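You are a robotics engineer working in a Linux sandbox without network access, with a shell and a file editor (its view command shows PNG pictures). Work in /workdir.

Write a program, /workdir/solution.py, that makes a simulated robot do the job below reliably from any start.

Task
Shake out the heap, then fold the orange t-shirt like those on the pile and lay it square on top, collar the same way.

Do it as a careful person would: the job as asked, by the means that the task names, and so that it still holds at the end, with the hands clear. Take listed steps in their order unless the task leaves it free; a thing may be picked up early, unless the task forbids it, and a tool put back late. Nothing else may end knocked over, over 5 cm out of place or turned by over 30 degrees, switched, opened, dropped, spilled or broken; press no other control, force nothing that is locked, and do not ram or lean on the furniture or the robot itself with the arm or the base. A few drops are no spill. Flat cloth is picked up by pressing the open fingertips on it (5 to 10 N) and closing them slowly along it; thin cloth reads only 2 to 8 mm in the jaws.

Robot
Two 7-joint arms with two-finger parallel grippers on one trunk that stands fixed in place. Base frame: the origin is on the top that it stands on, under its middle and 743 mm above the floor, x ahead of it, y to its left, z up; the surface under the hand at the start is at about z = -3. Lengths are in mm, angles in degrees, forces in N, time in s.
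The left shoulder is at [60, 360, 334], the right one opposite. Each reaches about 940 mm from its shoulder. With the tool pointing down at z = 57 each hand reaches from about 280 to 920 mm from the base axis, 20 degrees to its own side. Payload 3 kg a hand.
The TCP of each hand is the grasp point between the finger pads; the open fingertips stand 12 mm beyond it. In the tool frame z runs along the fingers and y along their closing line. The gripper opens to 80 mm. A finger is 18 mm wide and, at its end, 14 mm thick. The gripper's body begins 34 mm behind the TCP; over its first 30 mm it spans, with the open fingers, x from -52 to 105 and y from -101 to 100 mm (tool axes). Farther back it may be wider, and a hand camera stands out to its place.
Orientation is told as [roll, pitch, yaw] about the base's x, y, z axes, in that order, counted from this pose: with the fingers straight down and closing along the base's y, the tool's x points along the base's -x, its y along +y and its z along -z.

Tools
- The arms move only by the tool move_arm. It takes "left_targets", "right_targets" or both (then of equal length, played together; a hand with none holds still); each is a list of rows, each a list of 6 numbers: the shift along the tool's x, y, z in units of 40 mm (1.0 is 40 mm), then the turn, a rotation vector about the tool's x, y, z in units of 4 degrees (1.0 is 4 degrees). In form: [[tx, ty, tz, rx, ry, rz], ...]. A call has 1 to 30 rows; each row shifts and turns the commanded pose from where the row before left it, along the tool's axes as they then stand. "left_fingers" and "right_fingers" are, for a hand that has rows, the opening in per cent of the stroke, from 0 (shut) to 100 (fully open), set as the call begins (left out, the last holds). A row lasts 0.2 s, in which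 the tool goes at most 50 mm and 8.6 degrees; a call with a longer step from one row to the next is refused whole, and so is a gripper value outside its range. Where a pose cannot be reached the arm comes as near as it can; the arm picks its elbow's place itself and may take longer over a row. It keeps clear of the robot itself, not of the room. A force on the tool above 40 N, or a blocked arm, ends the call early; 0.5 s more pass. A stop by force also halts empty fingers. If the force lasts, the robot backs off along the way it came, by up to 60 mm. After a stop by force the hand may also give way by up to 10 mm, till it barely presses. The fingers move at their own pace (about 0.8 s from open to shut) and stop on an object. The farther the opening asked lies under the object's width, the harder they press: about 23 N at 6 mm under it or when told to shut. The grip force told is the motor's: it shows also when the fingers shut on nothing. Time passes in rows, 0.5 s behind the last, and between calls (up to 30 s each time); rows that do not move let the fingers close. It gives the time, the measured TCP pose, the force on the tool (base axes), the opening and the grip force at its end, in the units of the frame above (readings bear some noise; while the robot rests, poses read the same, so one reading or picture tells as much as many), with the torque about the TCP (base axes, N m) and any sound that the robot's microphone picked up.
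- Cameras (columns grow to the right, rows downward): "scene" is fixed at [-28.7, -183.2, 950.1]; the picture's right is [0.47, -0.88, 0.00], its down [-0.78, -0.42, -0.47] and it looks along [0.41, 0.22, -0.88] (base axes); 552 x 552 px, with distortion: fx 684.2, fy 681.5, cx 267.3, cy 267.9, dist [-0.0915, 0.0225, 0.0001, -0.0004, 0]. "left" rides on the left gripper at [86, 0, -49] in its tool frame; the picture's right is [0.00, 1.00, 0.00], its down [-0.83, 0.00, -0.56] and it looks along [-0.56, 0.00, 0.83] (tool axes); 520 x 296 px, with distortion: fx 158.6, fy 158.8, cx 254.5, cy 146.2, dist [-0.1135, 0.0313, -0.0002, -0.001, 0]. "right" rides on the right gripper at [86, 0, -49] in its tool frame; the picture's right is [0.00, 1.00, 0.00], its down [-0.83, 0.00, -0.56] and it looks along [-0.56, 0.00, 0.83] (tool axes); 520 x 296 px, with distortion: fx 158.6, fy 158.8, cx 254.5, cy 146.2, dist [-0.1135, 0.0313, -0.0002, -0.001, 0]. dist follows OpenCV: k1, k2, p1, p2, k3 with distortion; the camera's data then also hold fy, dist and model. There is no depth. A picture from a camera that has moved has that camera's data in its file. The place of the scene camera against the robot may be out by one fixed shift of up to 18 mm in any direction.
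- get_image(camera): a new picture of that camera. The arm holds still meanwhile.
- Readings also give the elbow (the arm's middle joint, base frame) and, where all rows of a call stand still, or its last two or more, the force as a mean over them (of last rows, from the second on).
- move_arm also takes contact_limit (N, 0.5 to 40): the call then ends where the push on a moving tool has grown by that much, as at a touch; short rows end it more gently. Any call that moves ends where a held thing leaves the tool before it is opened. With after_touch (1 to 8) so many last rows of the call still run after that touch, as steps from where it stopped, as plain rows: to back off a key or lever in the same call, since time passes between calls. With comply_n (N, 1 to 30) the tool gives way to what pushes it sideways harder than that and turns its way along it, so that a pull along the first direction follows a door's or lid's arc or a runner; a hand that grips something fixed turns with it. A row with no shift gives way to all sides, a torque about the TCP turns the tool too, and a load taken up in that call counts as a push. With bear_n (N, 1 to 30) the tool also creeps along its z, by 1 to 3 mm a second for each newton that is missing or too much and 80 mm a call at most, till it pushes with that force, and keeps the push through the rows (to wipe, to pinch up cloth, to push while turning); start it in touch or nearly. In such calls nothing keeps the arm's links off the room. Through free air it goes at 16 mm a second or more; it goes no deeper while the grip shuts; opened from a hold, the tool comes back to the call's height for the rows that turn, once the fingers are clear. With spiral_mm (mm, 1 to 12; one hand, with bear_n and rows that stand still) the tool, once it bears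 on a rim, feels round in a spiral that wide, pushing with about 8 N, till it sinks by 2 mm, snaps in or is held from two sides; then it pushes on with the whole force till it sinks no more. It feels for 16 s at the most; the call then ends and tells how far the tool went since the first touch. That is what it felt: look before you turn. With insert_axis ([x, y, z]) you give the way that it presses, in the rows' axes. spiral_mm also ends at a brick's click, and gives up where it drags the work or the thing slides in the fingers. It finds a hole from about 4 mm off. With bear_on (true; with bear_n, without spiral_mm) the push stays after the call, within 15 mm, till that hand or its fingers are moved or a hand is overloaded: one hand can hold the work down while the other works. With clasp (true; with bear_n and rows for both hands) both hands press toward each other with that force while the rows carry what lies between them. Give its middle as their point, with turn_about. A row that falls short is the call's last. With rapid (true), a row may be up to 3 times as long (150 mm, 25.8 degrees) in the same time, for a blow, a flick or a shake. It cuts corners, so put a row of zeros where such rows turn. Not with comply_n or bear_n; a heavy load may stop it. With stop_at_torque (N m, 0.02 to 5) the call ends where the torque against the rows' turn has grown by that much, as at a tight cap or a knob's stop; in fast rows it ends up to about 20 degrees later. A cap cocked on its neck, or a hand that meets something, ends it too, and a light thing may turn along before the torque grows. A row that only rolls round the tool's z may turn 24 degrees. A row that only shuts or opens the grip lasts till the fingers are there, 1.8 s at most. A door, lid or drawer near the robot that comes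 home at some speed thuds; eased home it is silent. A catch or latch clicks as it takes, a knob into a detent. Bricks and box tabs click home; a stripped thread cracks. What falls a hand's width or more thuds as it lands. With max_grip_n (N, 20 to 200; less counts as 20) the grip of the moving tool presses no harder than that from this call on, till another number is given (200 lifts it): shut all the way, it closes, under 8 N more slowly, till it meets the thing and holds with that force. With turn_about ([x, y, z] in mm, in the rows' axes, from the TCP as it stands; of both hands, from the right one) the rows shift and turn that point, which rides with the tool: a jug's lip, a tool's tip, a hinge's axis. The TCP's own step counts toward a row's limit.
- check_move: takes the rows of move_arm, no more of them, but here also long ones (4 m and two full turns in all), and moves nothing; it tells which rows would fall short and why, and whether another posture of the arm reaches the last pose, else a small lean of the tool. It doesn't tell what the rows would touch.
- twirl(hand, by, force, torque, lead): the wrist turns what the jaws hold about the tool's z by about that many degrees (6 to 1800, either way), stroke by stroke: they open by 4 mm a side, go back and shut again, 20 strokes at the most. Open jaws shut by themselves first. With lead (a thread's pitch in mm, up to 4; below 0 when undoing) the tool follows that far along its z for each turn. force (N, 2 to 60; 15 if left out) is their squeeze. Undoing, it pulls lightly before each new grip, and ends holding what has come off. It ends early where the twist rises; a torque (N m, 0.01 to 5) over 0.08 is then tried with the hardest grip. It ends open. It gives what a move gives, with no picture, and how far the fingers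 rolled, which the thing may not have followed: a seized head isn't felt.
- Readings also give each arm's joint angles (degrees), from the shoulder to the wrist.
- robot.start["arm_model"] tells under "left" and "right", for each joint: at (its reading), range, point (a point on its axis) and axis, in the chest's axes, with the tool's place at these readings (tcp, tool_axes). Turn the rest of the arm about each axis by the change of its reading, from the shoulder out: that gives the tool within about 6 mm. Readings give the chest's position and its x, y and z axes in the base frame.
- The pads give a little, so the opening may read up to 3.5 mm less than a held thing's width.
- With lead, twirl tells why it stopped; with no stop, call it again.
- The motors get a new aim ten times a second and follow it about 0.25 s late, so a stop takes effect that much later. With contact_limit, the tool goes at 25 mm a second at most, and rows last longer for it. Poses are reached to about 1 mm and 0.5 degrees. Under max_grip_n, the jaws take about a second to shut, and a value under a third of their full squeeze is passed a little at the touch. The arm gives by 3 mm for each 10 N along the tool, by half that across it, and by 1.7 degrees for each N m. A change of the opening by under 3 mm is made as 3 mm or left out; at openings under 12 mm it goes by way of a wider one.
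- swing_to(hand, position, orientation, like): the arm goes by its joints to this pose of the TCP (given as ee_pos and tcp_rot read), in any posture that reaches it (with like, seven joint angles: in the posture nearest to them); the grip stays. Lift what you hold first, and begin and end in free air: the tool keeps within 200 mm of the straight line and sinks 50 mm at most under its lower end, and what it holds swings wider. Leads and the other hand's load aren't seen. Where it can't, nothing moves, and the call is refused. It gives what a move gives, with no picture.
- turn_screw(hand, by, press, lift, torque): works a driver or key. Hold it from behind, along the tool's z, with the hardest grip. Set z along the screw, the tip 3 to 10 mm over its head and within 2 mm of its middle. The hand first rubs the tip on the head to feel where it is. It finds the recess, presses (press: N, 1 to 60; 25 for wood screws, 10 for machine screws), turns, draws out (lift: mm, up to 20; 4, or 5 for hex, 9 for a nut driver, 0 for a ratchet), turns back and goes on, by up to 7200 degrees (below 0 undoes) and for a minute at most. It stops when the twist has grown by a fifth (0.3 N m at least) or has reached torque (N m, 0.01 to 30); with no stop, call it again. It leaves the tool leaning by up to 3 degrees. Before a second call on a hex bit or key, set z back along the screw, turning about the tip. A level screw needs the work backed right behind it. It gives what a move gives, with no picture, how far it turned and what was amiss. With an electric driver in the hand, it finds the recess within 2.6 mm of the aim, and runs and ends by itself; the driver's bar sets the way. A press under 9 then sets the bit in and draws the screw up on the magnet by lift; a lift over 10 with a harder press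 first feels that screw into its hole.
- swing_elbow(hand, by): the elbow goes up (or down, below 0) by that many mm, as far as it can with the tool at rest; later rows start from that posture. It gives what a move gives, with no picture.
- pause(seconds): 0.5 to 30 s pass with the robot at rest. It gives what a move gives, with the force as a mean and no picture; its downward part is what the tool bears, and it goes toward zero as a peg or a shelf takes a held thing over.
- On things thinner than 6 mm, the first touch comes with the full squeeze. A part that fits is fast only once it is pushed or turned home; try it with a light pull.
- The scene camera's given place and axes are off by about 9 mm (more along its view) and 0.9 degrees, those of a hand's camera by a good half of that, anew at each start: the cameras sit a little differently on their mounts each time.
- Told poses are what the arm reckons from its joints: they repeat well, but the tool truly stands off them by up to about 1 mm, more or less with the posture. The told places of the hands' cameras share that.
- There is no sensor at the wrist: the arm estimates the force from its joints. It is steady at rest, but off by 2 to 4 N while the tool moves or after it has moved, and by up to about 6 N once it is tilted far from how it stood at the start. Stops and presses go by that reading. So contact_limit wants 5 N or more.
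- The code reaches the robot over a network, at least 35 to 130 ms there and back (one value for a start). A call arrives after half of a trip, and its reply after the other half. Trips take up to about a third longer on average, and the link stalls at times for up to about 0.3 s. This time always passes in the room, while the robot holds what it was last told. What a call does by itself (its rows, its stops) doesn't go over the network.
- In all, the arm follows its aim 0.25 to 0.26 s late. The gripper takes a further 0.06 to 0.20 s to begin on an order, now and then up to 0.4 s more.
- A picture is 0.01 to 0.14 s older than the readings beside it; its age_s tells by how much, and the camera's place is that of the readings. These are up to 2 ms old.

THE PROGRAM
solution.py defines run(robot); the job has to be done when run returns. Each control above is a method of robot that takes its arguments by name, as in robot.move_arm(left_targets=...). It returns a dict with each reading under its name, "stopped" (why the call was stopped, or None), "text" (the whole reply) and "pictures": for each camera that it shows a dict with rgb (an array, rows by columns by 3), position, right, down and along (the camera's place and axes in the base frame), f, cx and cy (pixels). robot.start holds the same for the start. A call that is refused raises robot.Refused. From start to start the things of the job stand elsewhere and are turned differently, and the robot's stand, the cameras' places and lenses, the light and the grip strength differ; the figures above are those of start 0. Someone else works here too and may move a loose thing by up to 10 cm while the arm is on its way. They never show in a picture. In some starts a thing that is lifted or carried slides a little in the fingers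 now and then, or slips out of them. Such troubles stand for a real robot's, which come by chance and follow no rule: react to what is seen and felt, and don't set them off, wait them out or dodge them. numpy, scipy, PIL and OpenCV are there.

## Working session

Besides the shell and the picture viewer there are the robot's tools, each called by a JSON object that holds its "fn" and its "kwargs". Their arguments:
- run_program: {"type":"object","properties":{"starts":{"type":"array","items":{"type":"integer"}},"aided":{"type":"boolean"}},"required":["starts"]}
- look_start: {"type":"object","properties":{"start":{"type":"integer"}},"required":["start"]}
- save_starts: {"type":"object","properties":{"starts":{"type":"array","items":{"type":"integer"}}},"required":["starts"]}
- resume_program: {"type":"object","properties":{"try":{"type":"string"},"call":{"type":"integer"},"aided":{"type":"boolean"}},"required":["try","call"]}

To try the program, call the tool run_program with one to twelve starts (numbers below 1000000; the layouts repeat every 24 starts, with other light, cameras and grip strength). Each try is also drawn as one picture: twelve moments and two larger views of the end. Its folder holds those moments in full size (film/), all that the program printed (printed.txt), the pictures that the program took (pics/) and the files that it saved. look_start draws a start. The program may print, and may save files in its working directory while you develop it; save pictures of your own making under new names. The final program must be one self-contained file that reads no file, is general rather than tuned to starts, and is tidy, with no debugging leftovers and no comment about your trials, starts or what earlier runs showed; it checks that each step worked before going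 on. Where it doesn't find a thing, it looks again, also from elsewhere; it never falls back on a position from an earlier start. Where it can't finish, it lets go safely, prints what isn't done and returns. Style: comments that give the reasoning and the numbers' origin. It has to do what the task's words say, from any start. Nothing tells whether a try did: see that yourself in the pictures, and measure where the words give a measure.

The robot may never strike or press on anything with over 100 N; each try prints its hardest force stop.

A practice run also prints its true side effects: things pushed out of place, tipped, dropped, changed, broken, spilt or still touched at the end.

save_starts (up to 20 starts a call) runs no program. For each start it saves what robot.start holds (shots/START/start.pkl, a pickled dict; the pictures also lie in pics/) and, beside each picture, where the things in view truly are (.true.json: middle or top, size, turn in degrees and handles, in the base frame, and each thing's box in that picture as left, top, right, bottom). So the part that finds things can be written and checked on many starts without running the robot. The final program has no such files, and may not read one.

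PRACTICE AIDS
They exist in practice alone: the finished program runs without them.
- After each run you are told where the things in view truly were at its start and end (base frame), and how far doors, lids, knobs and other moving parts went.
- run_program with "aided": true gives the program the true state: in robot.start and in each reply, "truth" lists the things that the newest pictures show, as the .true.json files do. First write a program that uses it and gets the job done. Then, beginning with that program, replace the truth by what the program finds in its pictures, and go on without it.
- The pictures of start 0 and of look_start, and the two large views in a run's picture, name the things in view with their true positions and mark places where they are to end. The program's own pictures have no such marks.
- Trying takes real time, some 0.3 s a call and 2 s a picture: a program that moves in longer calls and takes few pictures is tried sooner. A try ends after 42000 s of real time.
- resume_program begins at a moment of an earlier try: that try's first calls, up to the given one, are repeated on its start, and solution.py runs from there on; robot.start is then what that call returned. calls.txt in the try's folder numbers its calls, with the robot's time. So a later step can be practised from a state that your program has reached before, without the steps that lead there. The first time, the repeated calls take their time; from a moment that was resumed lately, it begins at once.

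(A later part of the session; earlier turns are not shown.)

{"fn": "run_program", "kwargs": {"starts": [25,28,36,32,43,44,24,31,53,38,40,42], "aided": true}}

```text
start 25: the program ran to its end; ended at 360 s after 187 calls; force stops 0; side effects: none; picture: runs/038_start25/film.png
truly, at the start (base frame, mm): orange t-shirt middle [230.0, 45.0, 33.0], its own corners (two of the hem, then the upper outer ends) [[261.0, 102.0, -1.0], [254.0, 33.0, -1.0], [147.0, -12.0, 2.0], [187.0, 57.0, -1.0]], the middle of its top edge [202.0, 58.0, 66.0], 17% lying open; folded orange t-shirt middle [588.0, 273.0, 29.0], turned 65.0 degrees; folded orange t-shirt middle [577.0, 280.0, 8.0], turned 63.0 degrees
truly, at the end (base frame, mm): orange t-shirt middle [457.0, -127.0, -5.0], its own corners (two of the hem, then the upper outer ends) [[402.0, -336.0, -145.0], [295.0, -331.0, 12.0], [522.0, -44.0, 13.0], [573.0, -55.0, 25.0]], the middle of its top edge [545.0, 66.0, 0.0], 51% lying open
Taking the shirt up again: a pinch caught no cloth
Beginning anew: a fold came out untidy
Not done: the shirt is not folded and on the pile

start 28: the program ran to its end; ended at 444 s after 231 calls; force stops 0; side effects: none; picture: runs/038_start28/film.png
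truly, at the start (base frame, mm): orange t-shirt middle [207.0, -22.0, 27.0], its own corners (two of the hem, then the upper outer ends) [[260.0, 15.0, -6.0], [222.0, -43.0, -6.0], [106.0, -35.0, -4.0], [174.0, 8.0, -7.0]], the middle of its top edge [188.0, 2.0, 61.0], 17% lying open; folded orange t-shirt middle [592.0, 191.0, 23.0], turned 18.0 degrees; folded orange t-shirt middle [595.0, 201.0, 2.0], turned 15.0 degrees
truly, at the end (base frame, mm): orange t-shirt middle [358.0, -104.0, -2.0], its own corners (two of the hem, then the upper outer ends) [[616.0, -116.0, 11.0], [591.0, -190.0, -16.0], [255.0, -47.0, 31.0], [279.0, -22.0, 9.0]], the middle of its top edge [145.0, -66.0, -6.0], 54% lying open
Taking the shirt up again: a hand fell short of its aim
Beginning anew: a fold came out untidy
Not done: the shirt is not folded and on the pile

start 36: the program ran to its end; ended at 883 s after 359 calls; force stops 0; side effects: none; picture: runs/038_start36/film.png
truly, at the start (base frame, mm): orange t-shirt middle [140.0, -102.0, 25.0], its own corners (two of the hem, then the upper outer ends) [[191.0, -62.0, -8.0], [156.0, -122.0, -8.0], [41.0, -121.0, -6.0], [105.0, -74.0, -9.0]], the middle of its top edge [119.0, -79.0, 59.0], 17% lying open; folded orange t-shirt middle [503.0, 90.0, 21.0], turned 56.0 degrees; folded orange t-shirt middle [493.0, 99.0, 1.0], turned 54.0 degrees
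truly, at the end (base frame, mm): orange t-shirt middle [349.0, 283.0, 6.0], its own corners (two of the hem, then the upper outer ends) [[231.0, 274.0, -8.0], [164.0, 121.0, 3.0], [396.0, 331.0, -9.0], [444.0, 299.0, -9.0]], the middle of its top edge [442.0, 448.0, -8.0], 35% lying open; folded orange t-shirt middle [503.0, 90.0, 21.0], turned 56.0 degrees; folded orange t-shirt middle [493.0, 99.0, 1.0], turned 54.0 degrees
Taking the shirt up again: a pinch caught no cloth
Beginning anew: the shirt would not lie flat
Not done: the shirt is not folded and on the pile

start 32: the program ran to its end; ended at 499 s after 246 calls; force stops 0; side effects: none; picture: runs/038_start32/film.png
truly, at the start (base frame, mm): orange t-shirt middle [162.0, 37.0, 25.0], its own corners (two of the hem, then the upper outer ends) [[143.0, 99.0, -8.0], [187.0, 46.0, -8.0], [144.0, -62.0, -6.0], [124.0, 15.0, -9.0]], the middle of its top edge [134.0, 27.0, 59.0], 17% lying open; folded orange t-shirt middle [399.0, 358.0, 21.0], turned 101.0 degrees; folded orange t-shirt middle [386.0, 357.0, 1.0], turned 98.0 degrees
truly, at the end (base frame, mm): orange t-shirt middle [452.0, -164.0, -4.0], its own corners (two of the hem, then the upper outer ends) [[548.0, 65.0, 7.0], [608.0, 29.0, 5.0], [425.0, -299.0, -5.0], [399.0, -261.0, 13.0]], the middle of its top edge [339.0, -349.0, -8.0], 55% lying open
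Beginning anew: a fold came out untidy
Not done: the shirt is not folded and on the pile

start 43: the program ran to its end; ended at 416 s after 207 calls; force stops 0; side effects: none; picture: runs/038_start43/film.png
truly, at the start (base frame, mm): orange t-shirt middle [182.0, -45.0, 29.0], its own corners (two of the hem, then the upper outer ends) [[155.0, 14.0, -5.0], [206.0, -33.0, -5.0], [179.0, -146.0, -3.0], [148.0, -72.0, -6.0]], the middle of its top edge [156.0, -60.0, 62.0], 17% lying open; folded orange t-shirt middle [400.0, 371.0, 25.0], turned 62.0 degrees; folded orange t-shirt middle [395.0, 380.0, 4.0], turned 60.0 degrees
truly, at the end (base frame, mm): orange t-shirt middle [423.0, -151.0, -1.0], its own corners (two of the hem, then the upper outer ends) [[517.0, 83.0, 10.0], [602.0, 28.0, -10.0], [370.0, -302.0, 16.0], [369.0, -232.0, 7.0]], the middle of its top edge [311.0, -328.0, -5.0], 53% lying open
Beginning anew: a fold came out untidy
Not done: the shirt is not folded and on the pile

start 44: the program ran to its end; ended at 524 s after 275 calls; force stops 1, the hardest at 40 N; side effects: none; picture: runs/038_start44/film.png
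truly, at the start (base frame, mm): orange t-shirt middle [285.0, -222.0, 30.0], its own corners (two of the hem, then the upper outer ends) [[274.0, -158.0, -4.0], [311.0, -217.0, -4.0], [254.0, -318.0, -1.0], [244.0, -239.0, -4.0]], the middle of its top edge [255.0, -229.0, 63.0], 17% lying open
truly, at the end (base frame, mm): orange t-shirt middle [434.0, 64.0, 31.0], its own corners (two of the hem, then the upper outer ends) [[376.0, 90.0, 34.0], [309.0, 105.0, 4.0], [325.0, 149.0, 4.0], [432.0, 53.0, 42.0]], the middle of its top edge [395.0, 136.0, 64.0], 19% lying open; folded orange t-shirt middle [389.0, 220.0, 26.0], turned 66.0 degrees; folded orange t-shirt middle [373.0, 283.0, 5.0], turned 76.0 degrees
Taking the shirt up again: stopped in row 7 (left hand): the force on the tool passed its limit at 40 N (the readings are from after the stop); the commanded pose is now the measured one
Beginning anew: the cloth slipped from a hand
Not done: the shirt is not folded and on the pile

start 24: the program ran to its end; ended at 562 s after 358 calls; force stops 0; side effects: none; picture: runs/038_start24/film.png
truly, at the start (base frame, mm): orange t-shirt middle [351.0, -211.0, 28.0], its own corners (two of the hem, then the upper outer ends) [[325.0, -152.0, -5.0], [375.0, -200.0, -5.0], [344.0, -312.0, -3.0], [315.0, -238.0, -6.0]], the middle of its top edge [324.0, -225.0, 62.0], 17% lying open
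truly, at the end (base frame, mm): orange t-shirt middle [390.0, -122.0, -3.0], its own corners (two of the hem, then the upper outer ends) [[383.0, -426.0, -5.0], [133.0, -239.0, -5.0], [233.0, 126.0, 2.0], [675.0, -171.0, 0.0]], the middle of its top edge [505.0, 57.0, -5.0], 96% lying open
Taking the shirt up again: a hand fell short of its aim
Beginning anew: a fold could not be made
Not done: the shirt is not folded and on the pile

start 31: the program ran to its end; ended at 595 s after 278 calls; force stops 0; side effects: none; picture: runs/038_start31/film.png
truly, at the start (base frame, mm): orange t-shirt middle [146.0, -155.0, 35.0], its own corners (two of the hem, then the upper outer ends) [[196.0, -195.0, 1.0], [130.0, -175.0, 1.0], [105.0, -62.0, 4.0], [165.0, -115.0, 1.0]], the middle of its top edge [163.0, -130.0, 68.0], 17% lying open; folded orange t-shirt middle [435.0, -476.0, 31.0], turned -23.0 degrees; folded orange t-shirt middle [443.0, -465.0, 10.0], turned -26.0 degrees
truly, at the end (base frame, mm): orange t-shirt middle [461.0, -498.0, 49.0], its own corners (two of the hem, then the upper outer ends) [[499.0, -386.0, 30.0], [567.0, -444.0, 31.0], [497.0, -516.0, 54.0], [426.0, -433.0, 50.0]], the middle of its top edge [537.0, -417.0, 31.0], 26% lying open; folded orange t-shirt middle [410.0, -493.0, 31.0], turned -39.0 degrees; folded orange t-shirt middle [440.0, -468.0, 10.0], turned -28.0 degrees
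Not done: the folded shirt lies 91 mm off the pile's edges

start 53: the program ran to its end; ended at 421 s after 182 calls; force stops 0; side effects: none; picture: runs/038_start53/film.png
truly, at the start (base frame, mm): orange t-shirt middle [223.0, 96.0, 31.0], its own corners (two of the hem, then the upper outer ends) [[202.0, 34.0, -2.0], [198.0, 104.0, -2.0], [296.0, 166.0, 0.0], [267.0, 92.0, -3.0]], the middle of its top edge [253.0, 88.0, 65.0], 17% lying open
truly, at the end (base frame, mm): orange t-shirt middle [399.0, 140.0, 1.0], its own corners (two of the hem, then the upper outer ends) [[681.0, 64.0, -2.0], [475.0, -3.0, -2.0], [125.0, 22.0, -3.0], [479.0, 400.0, 7.0]], the middle of its top edge [245.0, 283.0, -2.0], 88% lying open
Beginning anew: the shirt would not lie flat
Not done: the shirt is not folded and on the pile

start 38: the program ran to its end; ended at 265 s after 148 calls; force stops 1, the hardest at 40 N; side effects: none; picture: runs/038_start38/film.png
truly, at the start (base frame, mm): orange t-shirt middle [139.0, 68.0, 28.0], its own corners (two of the hem, then the upper outer ends) [[104.0, 14.0, -5.0], [117.0, 82.0, -6.0], [228.0, 117.0, -3.0], [181.0, 52.0, -6.0]], the middle of its top edge [166.0, 53.0, 62.0], 17% lying open
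truly, at the end (base frame, mm): orange t-shirt middle [424.0, 67.0, 0.0], its own corners (two of the hem, then the upper outer ends) [[214.0, 206.0, 4.0], [275.0, 269.0, 9.0], [496.0, -25.0, 13.0], [501.0, 4.0, 14.0]], the middle of its top edge [584.0, -78.0, -5.0], 55% lying open
Beginning anew: the cloth slipped from a hand
Not done: the shirt is not folded and on the pile

start 40: the program ran to its end; ended at 410 s after 188 calls; force stops 0; side effects: none; picture: runs/038_start40/film.png
truly, at the start (base frame, mm): orange t-shirt middle [195.0, 28.0, 31.0], its own corners (two of the hem, then the upper outer ends) [[183.0, -36.0, -3.0], [170.0, 32.0, -3.0], [258.0, 107.0, 0.0], [240.0, 30.0, -3.0]], the middle of its top edge [226.0, 24.0, 64.0], 17% lying open
truly, at the end (base frame, mm): orange t-shirt middle [378.0, 68.0, 1.0], its own corners (two of the hem, then the upper outer ends) [[687.0, 73.0, -3.0], [476.0, -160.0, -3.0], [195.0, -3.0, -3.0], [386.0, 276.0, 2.0]], the middle of its top edge [199.0, 185.0, -2.0], 89% lying open
Beginning anew: the shirt would not lie flat
Not done: the shirt is not folded and on the pile

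start 42: the program ran to its end; ended at 345 s after 162 calls; force stops 0; side effects: none; picture: runs/038_start42/film.png
truly, at the start (base frame, mm): orange t-shirt middle [296.0, 52.0, 30.0], its own corners (two of the hem, then the upper outer ends) [[289.0, -12.0, -4.0], [270.0, 54.0, -4.0], [352.0, 137.0, -1.0], [340.0, 58.0, -4.0]], the middle of its top edge [326.0, 51.0, 63.0], 17% lying open
truly, at the end (base frame, mm): orange t-shirt middle [405.0, 154.0, 0.0], its own corners (two of the hem, then the upper outer ends) [[331.0, -138.0, 0.0], [112.0, 129.0, 6.0], [327.0, 407.0, -1.0], [597.0, 35.0, -3.0]], the middle of its top edge [567.0, 282.0, -3.0], 90% lying open
Taking the shirt up again: a pinch caught no cloth
Taking the shirt up again: a pinch caught no cloth
Taking the shirt up again: a pinch caught no cloth
Taking the shirt up again: a pinch caught no cloth
Taking the shirt up again: a pinch caught no cloth
Beginning anew: the shirt would not lie flat
Not done: the shirt is not folded and on the pile
```

```bash
cd /workdir; cat dev/show.py dev/rows.py; for d in runs/038_*; do echo $d $(ls $d/look* | wc -l) $(tail -1 $d/log.txt | cut -c1-10); done
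```

```text
# show.py out cols size dir[:looks]... : top-down maps of saved looks with mask, fit and truth
import sys,pickle,glob,os; sys.path.insert(0,'/workdir/dev')
from sol import *
from tile import tile
def loadlook(f):
    d=pickle.load(open(f,'rb')); V=[]
    for p,c in d['views']:
        cam=HandCamera.__new__(HandCamera); cam.__dict__.update(c); V.append(View(p,cam))
    d['V']=V; d['table']=Frame(*d['table']); d['pile']=Frame(*d['pile']); return d
def rgbmap(v,xy,z):
    o=[]
    for k in range(3):
        l=np.float32(v.picture['rgb'][...,k]); l[v.camera.blind]=np.nan; v.layers['t']=l; o.append(v.on_plane('t',xy,z))
    return np.stack(o,-1)
def topdown(d,g,z=None):
    V=sorted(d['V'],key=lambda v:norm(v.position[:2]-g.xy.mean((0,1))))
    im=None
    for v in V:
        m=rgbmap(v,g.xy,d['z']+4 if z is None else z); im=m if im is None else np.where(np.isnan(im),m,im)
    return np.ascontiguousarray(np.nan_to_num(im).astype(np.uint8)[...,::-1])
def draw(f,size=300,fit=True,reach=400):
    d=loadlook(f); c=find_cloth(d['V'],d['table'],d['z'],d['pile'])
    g=Grid(c.middle if c else (400,0),reach,2*reach/size); im=topdown(d,g); txt=''
    def pl(p,col): cv2.polylines(im,[np.int32(g.index(p)[:,::-1]*16)],True,col,1,cv2.LINE_AA,4)
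    if c and fit:
        for p in c.edge[::2]: cv2.circle(im,tuple(np.int32(g.index(p)[::-1].round()).tolist()),0,(0,0,0),-1)
        if c.area>80000:
            lie=fit_lie(c); pl(lie.place(FLAT.edge),(255,255,0)); txt=' m%.0f'%lie.misfit(c)
        txt+=' a%.0f p%d'%(c.area/1000,c.shows_print())
    t=d['truth'].get('shirt')
    if t:
        for p,col in zip(t['own_corners']+[t['neck']],[(255,0,0),(255,0,0),(0,255,0),(0,255,0),(255,0,255)]): cv2.circle(im,tuple(np.int32(g.index(p[:2])[::-1].round()).tolist()),2,col,-1)
    return im[::-1,::-1],f.split('start')[-1].replace('/look',':')[:-4]+txt
if __name__=='__main__':
    fs=[]
    for a in sys.argv[4:]:
        dd,_,ks=a.partition(':'); al=sorted(glob.glob(dd+'/look*.pkl'))
        fs+=eval('al[%s]'%ks) if ':' in ks else [al[int(k)-(int(k)>0)] for k in ks.split(',')] if ks else al
    r=[draw(f,int(sys.argv[3]),not os.environ.get('NOFIT'),int(os.environ.get('REACH',400))) for f in fs]
    tile([x[0] for x in r],int(sys.argv[2]),sys.argv[1],[x[1] for x in r])
# rows.py out size maxcols first dirs... : one row of looks per run
import sys; sys.path.insert(0,'/workdir/dev')
from show import *
from multiprocessing import Pool
size,cols,first=map(int,sys.argv[2:5])
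def one(f): return draw(f,size,not os.environ.get('NOFIT'),int(os.environ.get('REACH',360))) if f else (np.zeros((size+1,size+1,3),np.uint8),'')
fs=[]
for d in sys.argv[5:]: fs+=(sorted(glob.glob(d+'/look*.pkl'))[first:]+[None]*cols)[:cols]
r=Pool(2).map(one,fs)
tile([cv2.resize(np.ascontiguousarray(x[0]),(size,size)) for x in r],cols,sys.argv[1],[x[1] for x in r])
runs/038_start24 12 [2379s] t=
runs/038_start25 11 [2105s] t=
runs/038_start28 12 [2373s] t=
runs/038_start31 15 [3016s] t=
runs/038_start32 13 [2650s] t=
runs/038_start36 8 [2741s] t=
runs/038_start38 7 [1481s] t=
runs/038_start40 8 [2492s] t=
runs/038_start42 8 [1822s] t=
runs/038_start43 11 [2478s] t=
runs/038_start44 14 [2765s] t=
runs/038_start53 8 [2513s] t=
```

```bash
cd /workdir && export OMP_NUM_THREADS=1 OPENBLAS_NUM_THREADS=1; python3 dev/rows.py /tmp/a.png 230 8 0 runs/038_start{36,40,42,53,38,24}; python3 dev/rows.py /tmp/b.png 230 8 0 runs/038_start{25,28,31,32,43,44}
```

```text
(no output)
```

View /tmp/a.png

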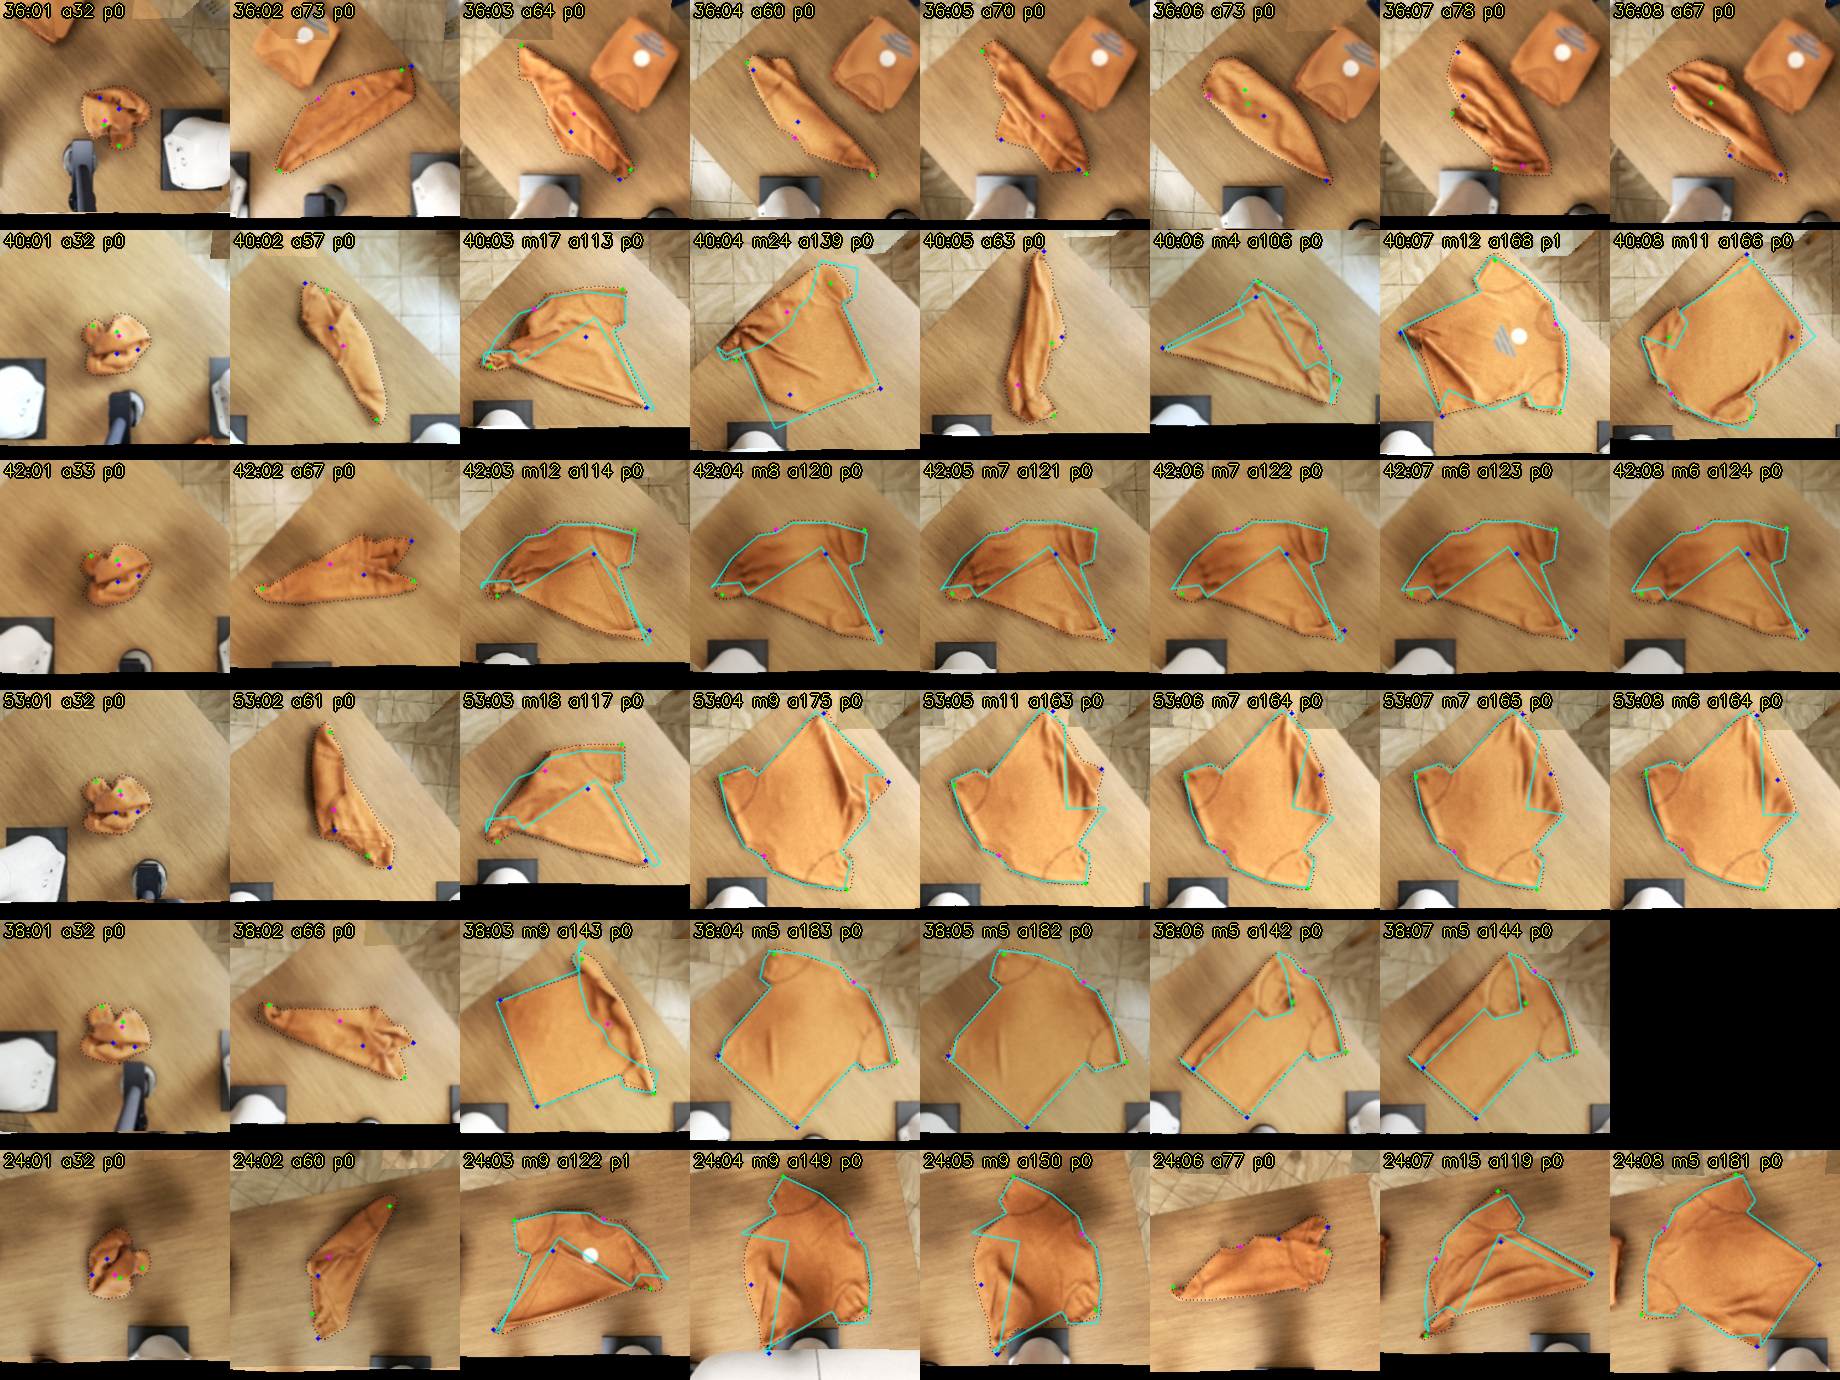

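View /tmp/b.png

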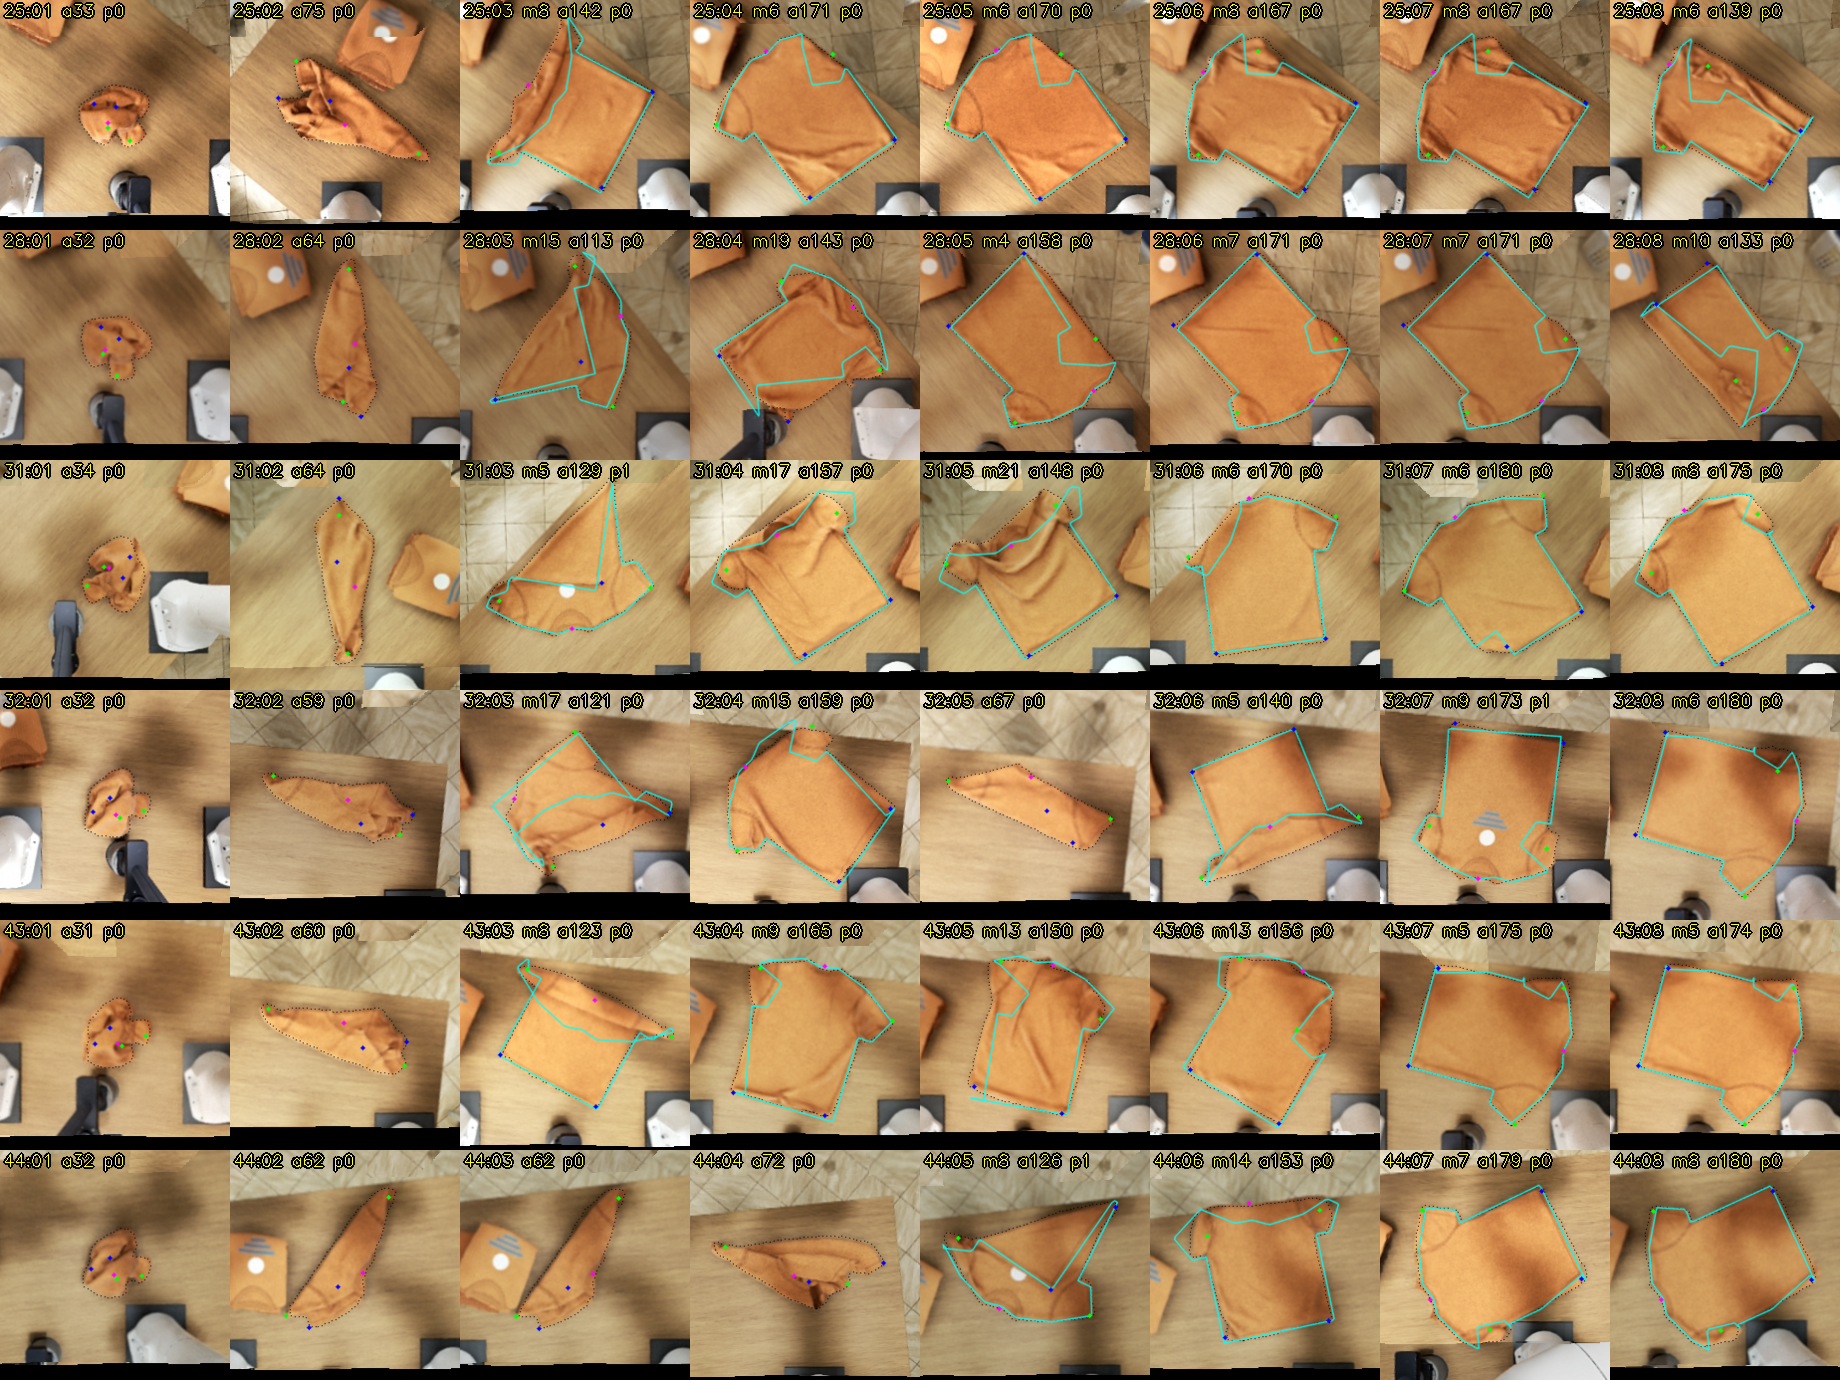

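```bash
cd /workdir && export OMP_NUM_THREADS=1 OPENBLAS_NUM_THREADS=1; REACH=330 NOFIT=1 python3 dev/show.py /tmp/a.png 7 260 runs/038_start25:7: runs/038_start28:7,10,12 runs/038_start31:8: runs/038_start32:9: runs/038_start43:8: runs/038_start44:7:; for s in 25 28 31 32 43 44 24 38; do echo == $s; grep -h "LOOK\|SEE\|FOLD\|SLID\|STACK\|FLAT\|PRINT" runs/038_start$s/log.txt | sed -n '/SEE/,$p' | sed 's/^\[[0-9]*s\] //; s/\(LOOK [0-9]*\).*/\1/; s/\(\.[0-9]\)[0-9]*/\1/g; s/array//g; s/  */ /g' | tr '\n' ' ' | sed 's/LOOK/\n L/g'; echo; done
```

```text
== 25
SEE (([0.1, 0.6]), -0.2) flaw 16.4 FOLD [ 197.8 -220. 59. ] 0.4 jointR@6=0 nearr@6=16 fingr@0=17 
 L 8 SEE (([-1.5, 0.5]), -1.8) flaw 13.1 FOLD [ 196.6 -221. 57.2] -40.9 jointL@0=-41 nearl@0=-15 mastR@0=-8 SLID (([ 18. , -43.2]), -12.3) 
 L 9 SEE (([-0.5, 1.1]), 0.8) flaw 18.6 FOLD [ 241.6 -228.9 45.7] -2.9 jointL@0=-3 nearl@0=19 mastR@0=23 
 L 10 SEE (([ 2.7, -0.6]), -2.9) flaw 11.2 FOLD [ 243.9 -227.4 42.7] -39.0 pilel@0=-39 fingr@0=-12 fingl@0=-2 SLID (([ -12.2, -160.1]), 20.8) 
 L 11 SEE (([4.2, 5.6]), -0.0) flaw 69.1 
== 28
SEE (([-0.1, 0. ]), -0.0) flaw 7.2 FOLD [526.3 31.8 221.2] 6.7 mastR@1=7 pilel@4=19 jointR@2=24 
 L 8 SEE (([0.7, 0.9]), 0.8) flaw 15.7 FOLD [526.4 30.6 222.1] -42.0 fingl@0=-42 piler@4=-15 fingr@0=-6 SLID (([ 20.3, -75.7]), -3.0) 
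 L 9 SEE (([-1.4, 0.8]), 0.6) flaw 15.0 FOLD [ 462.1 73.5 -140.4] -22.1 fingr@0=-22 jointR@0=23 nearr@2=27 SLID (([-13.1, -8.6]), -5.7) 
 L 10 SEE (([-0.5, -3.7]), 3.0) flaw 17.7 FOLD [ 465.1 91.8 -143.1] 0.6 fingr@0=1 pilel@4=21 jointR@0=24 
 L 11 SEE (([-5.1, 3.5]), -0.8) flaw 16.8 FOLD [ 471.3 92. -144. ] -98.6 jointR@0=-99 nearr@0=-63 pilel@5=-58 SLID (([ 39.8, 275.6]), -46.4) 
 L 12 SEE (([6.4, 4.4]), -0.6) flaw 38.9 
== 31
SEE (([0.2, 0.4]), 0.0) flaw 9.1 FOLD [ 206.4 -185.6 32.5] 18.4 arms@5=18 mastR@1=22 jointR@2=24 
 L 10 SEE (([0.3, 2.7]), -0.5) flaw 13.6 FOLD [ 205.2 -183.2 31.9] -11.3 pilel@0=-11 arms@6=1 fingl@0=20 
 L 11 SEE (([-0.1, 3.2]), -0.5) flaw 16.7 FOLD [ 203.5 -180.5 31.4] -53.5 jointR@6=-54 fingl@0=-41 mastL@5=-38 SLID (([163.5, 161.8]), -59.7) 
 L 12 SEE (([ 3.8, -3.9]), 0.8) flaw 15.3 FOLD [ 260.2 37.6 -387.5] 19.7 fingl@0=20 farl@0=21 jointL@0=21 
 L 13 SEE (([25.7, -4.1]), 1.7) flaw 7.8 PRINT (([-12.7, 0.6]), -0.7) 
 L 14 STACK (([-30.2, -5.7]), -5.9) (([191.3, 4.2]), 60.1) 345.9 
 L 15 STACK (([-14.5, -39.1]), -21.4) (([-14.5, -39.1]), -21.4) 91.0 
== 32
SEE (([0.6, 0.7]), -0.0) flaw 13.5 FOLD [419.6 117. 254.7] 0.8 jointR@1=1 nearr@1=16 jointL@2=22 
 L 10 SEE (([ 0.7, -11.1]), 2.5) flaw 15.7 FOLD [408.7 119.3 257.2] 8.7 fingl@0=9 jointR@4=30 fingr@0=37 
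 L 11 SEE (([2.6, 3.8]), -0.3) flaw 18.1 FOLD [411.9 115.9 256.9] -39.6 pilel@6=-40 arms@6=-17 piler@6=2 SLID (([ 35.2, 160.7]), -15.4) 
 L 12 SEE (([-1.5, -4.1]), -0.3) flaw 23.0 FOLD [ 557.6 48.5 -119. ] 13.5 pilel@6=14 arms@0=18 farr@6=25 SLID (([-3.3, 15.3]), -0.6) 
 L 13 SEE (([ 0.6, -2.5]), 0.2) flaw 41.1 
== 43
SEE (([0.3, 0.2]), 0.1) flaw 14.9 FOLD [399.4 136.2 255.4] 9.4 mastR@0=9 jointR@1=14 nearr@2=19 
 L 9 SEE (([ 1.4, -4.1]), 0.2) flaw 13.1 FOLD [395.1 135.8 255.7] -5.3 fingl@0=-5 fingr@0=10 jointR@4=32 
 L 10 SEE (([-2. , -3.4]), -0.3) flaw 14.5 FOLD [392.4 138.6 255.4] -39.7 pilel@6=-40 arms@6=-36 piler@5=-3 SLID (([ 37. , 174.1]), -13.3) 
 L 11 SEE (([-1.5, 7.9]), -5.5) flaw 57.1 
== 44
SEE (([0.1, 1.6]), -0.3) flaw 18.9 FOLD [ 425.6 -418.6 114.8] 23.4 pilel@0=23 jointR@6=26 fingl@0=52 
 L 9 SEE (([ 1.8, -12.7]), 1.8) flaw 25.0 FOLD [ 436.3 -411.6 116.7] -5.1 arms@0=-5 fingl@0=19 mastL@0=23 SLID (([-40.6, -75.5]), -4.2) 
 L 10 SEE (([2.5, 1.8]), -0.1) flaw 27.9 FOLD [ 519.5 -412.3 -247.7] 4.1 arms@0=4 jointR@0=26 fingl@0=26 
 L 11 SEE (([-0.6, 1.6]), -0.7) flaw 18.1 FOLD [ 518.3 -413.5 -248.4] -62.4 farl@6=-63 jointL@6=-62 piler@0=-37 SLID (([ 144.9, -135.2]), 41.3) 
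 L 12 SEE (([-0. , 5.6]), -0.7) flaw 23.5 FOLD [ 588.2 -233.9 -207.8] 5.6 pilel@1=6 farl@6=21 jointL@6=21 
 L 13 SEE (([23.4, 2.8]), 0.4) flaw 15.6 PRINT (([-13.4, 10.1]), -2.0) SLID (([-135.3, 7. ]), -177.0) 
 L 14 STACK (([1.3, 2.8]), 7.0) (([-149.6, 311.8]), 6.5) 326.2 
== 24
SEE (([-0.4, 0.2]), 0.0) flaw 21.4 FOLD [ 251.9 -328.8 55.5] 2.6 farl@0=3 jointL@0=3 fingl@0=6 
 L 10 SEE (([-0.6, -2.4]), 0.2) flaw 22.8 FOLD [ 253.5 -330.6 55.8] 6.4 farl@0=6 jointL@0=6 fingl@0=8 
 L 11 SEE (([-0.5, 3.3]), -0.5) flaw 25.5 FOLD [ 250.6 -329.2 55.2] 8.8 farl@0=9 jointL@0=9 fingl@0=12 
 L 12 SEE (([ 0.1, -0.1]), -0.0) flaw 25.8 FOLD [ 250.7 -329.2 55.2] 11.0 farl@0=11 jointL@0=11 fingl@0=14 
== 38
SEE (([-0. , -0.9]), 0.0) flaw 13.7 FOLD [194.3 184.3 318.5] 6.0 fingr@0=6 jointL@4=21 farr@0=26 
 L 6 SEE (([2.7, 1.5]), -0.9) flaw 13.7 FOLD [197.3 183.6 317.5] -18.9 mastL@1=-19 jointR@0=-3 fingl@0=14 SLID (([ 0.2, 71.3]), -1.0) 
 L 7 SEE (([ 0.8, -5.6]), 0.3) flaw 15.0 FOLD [242.2 231.4 -43.2] 18.4 mastL@0=18 jointR@1=23 jointL@0=24 
```

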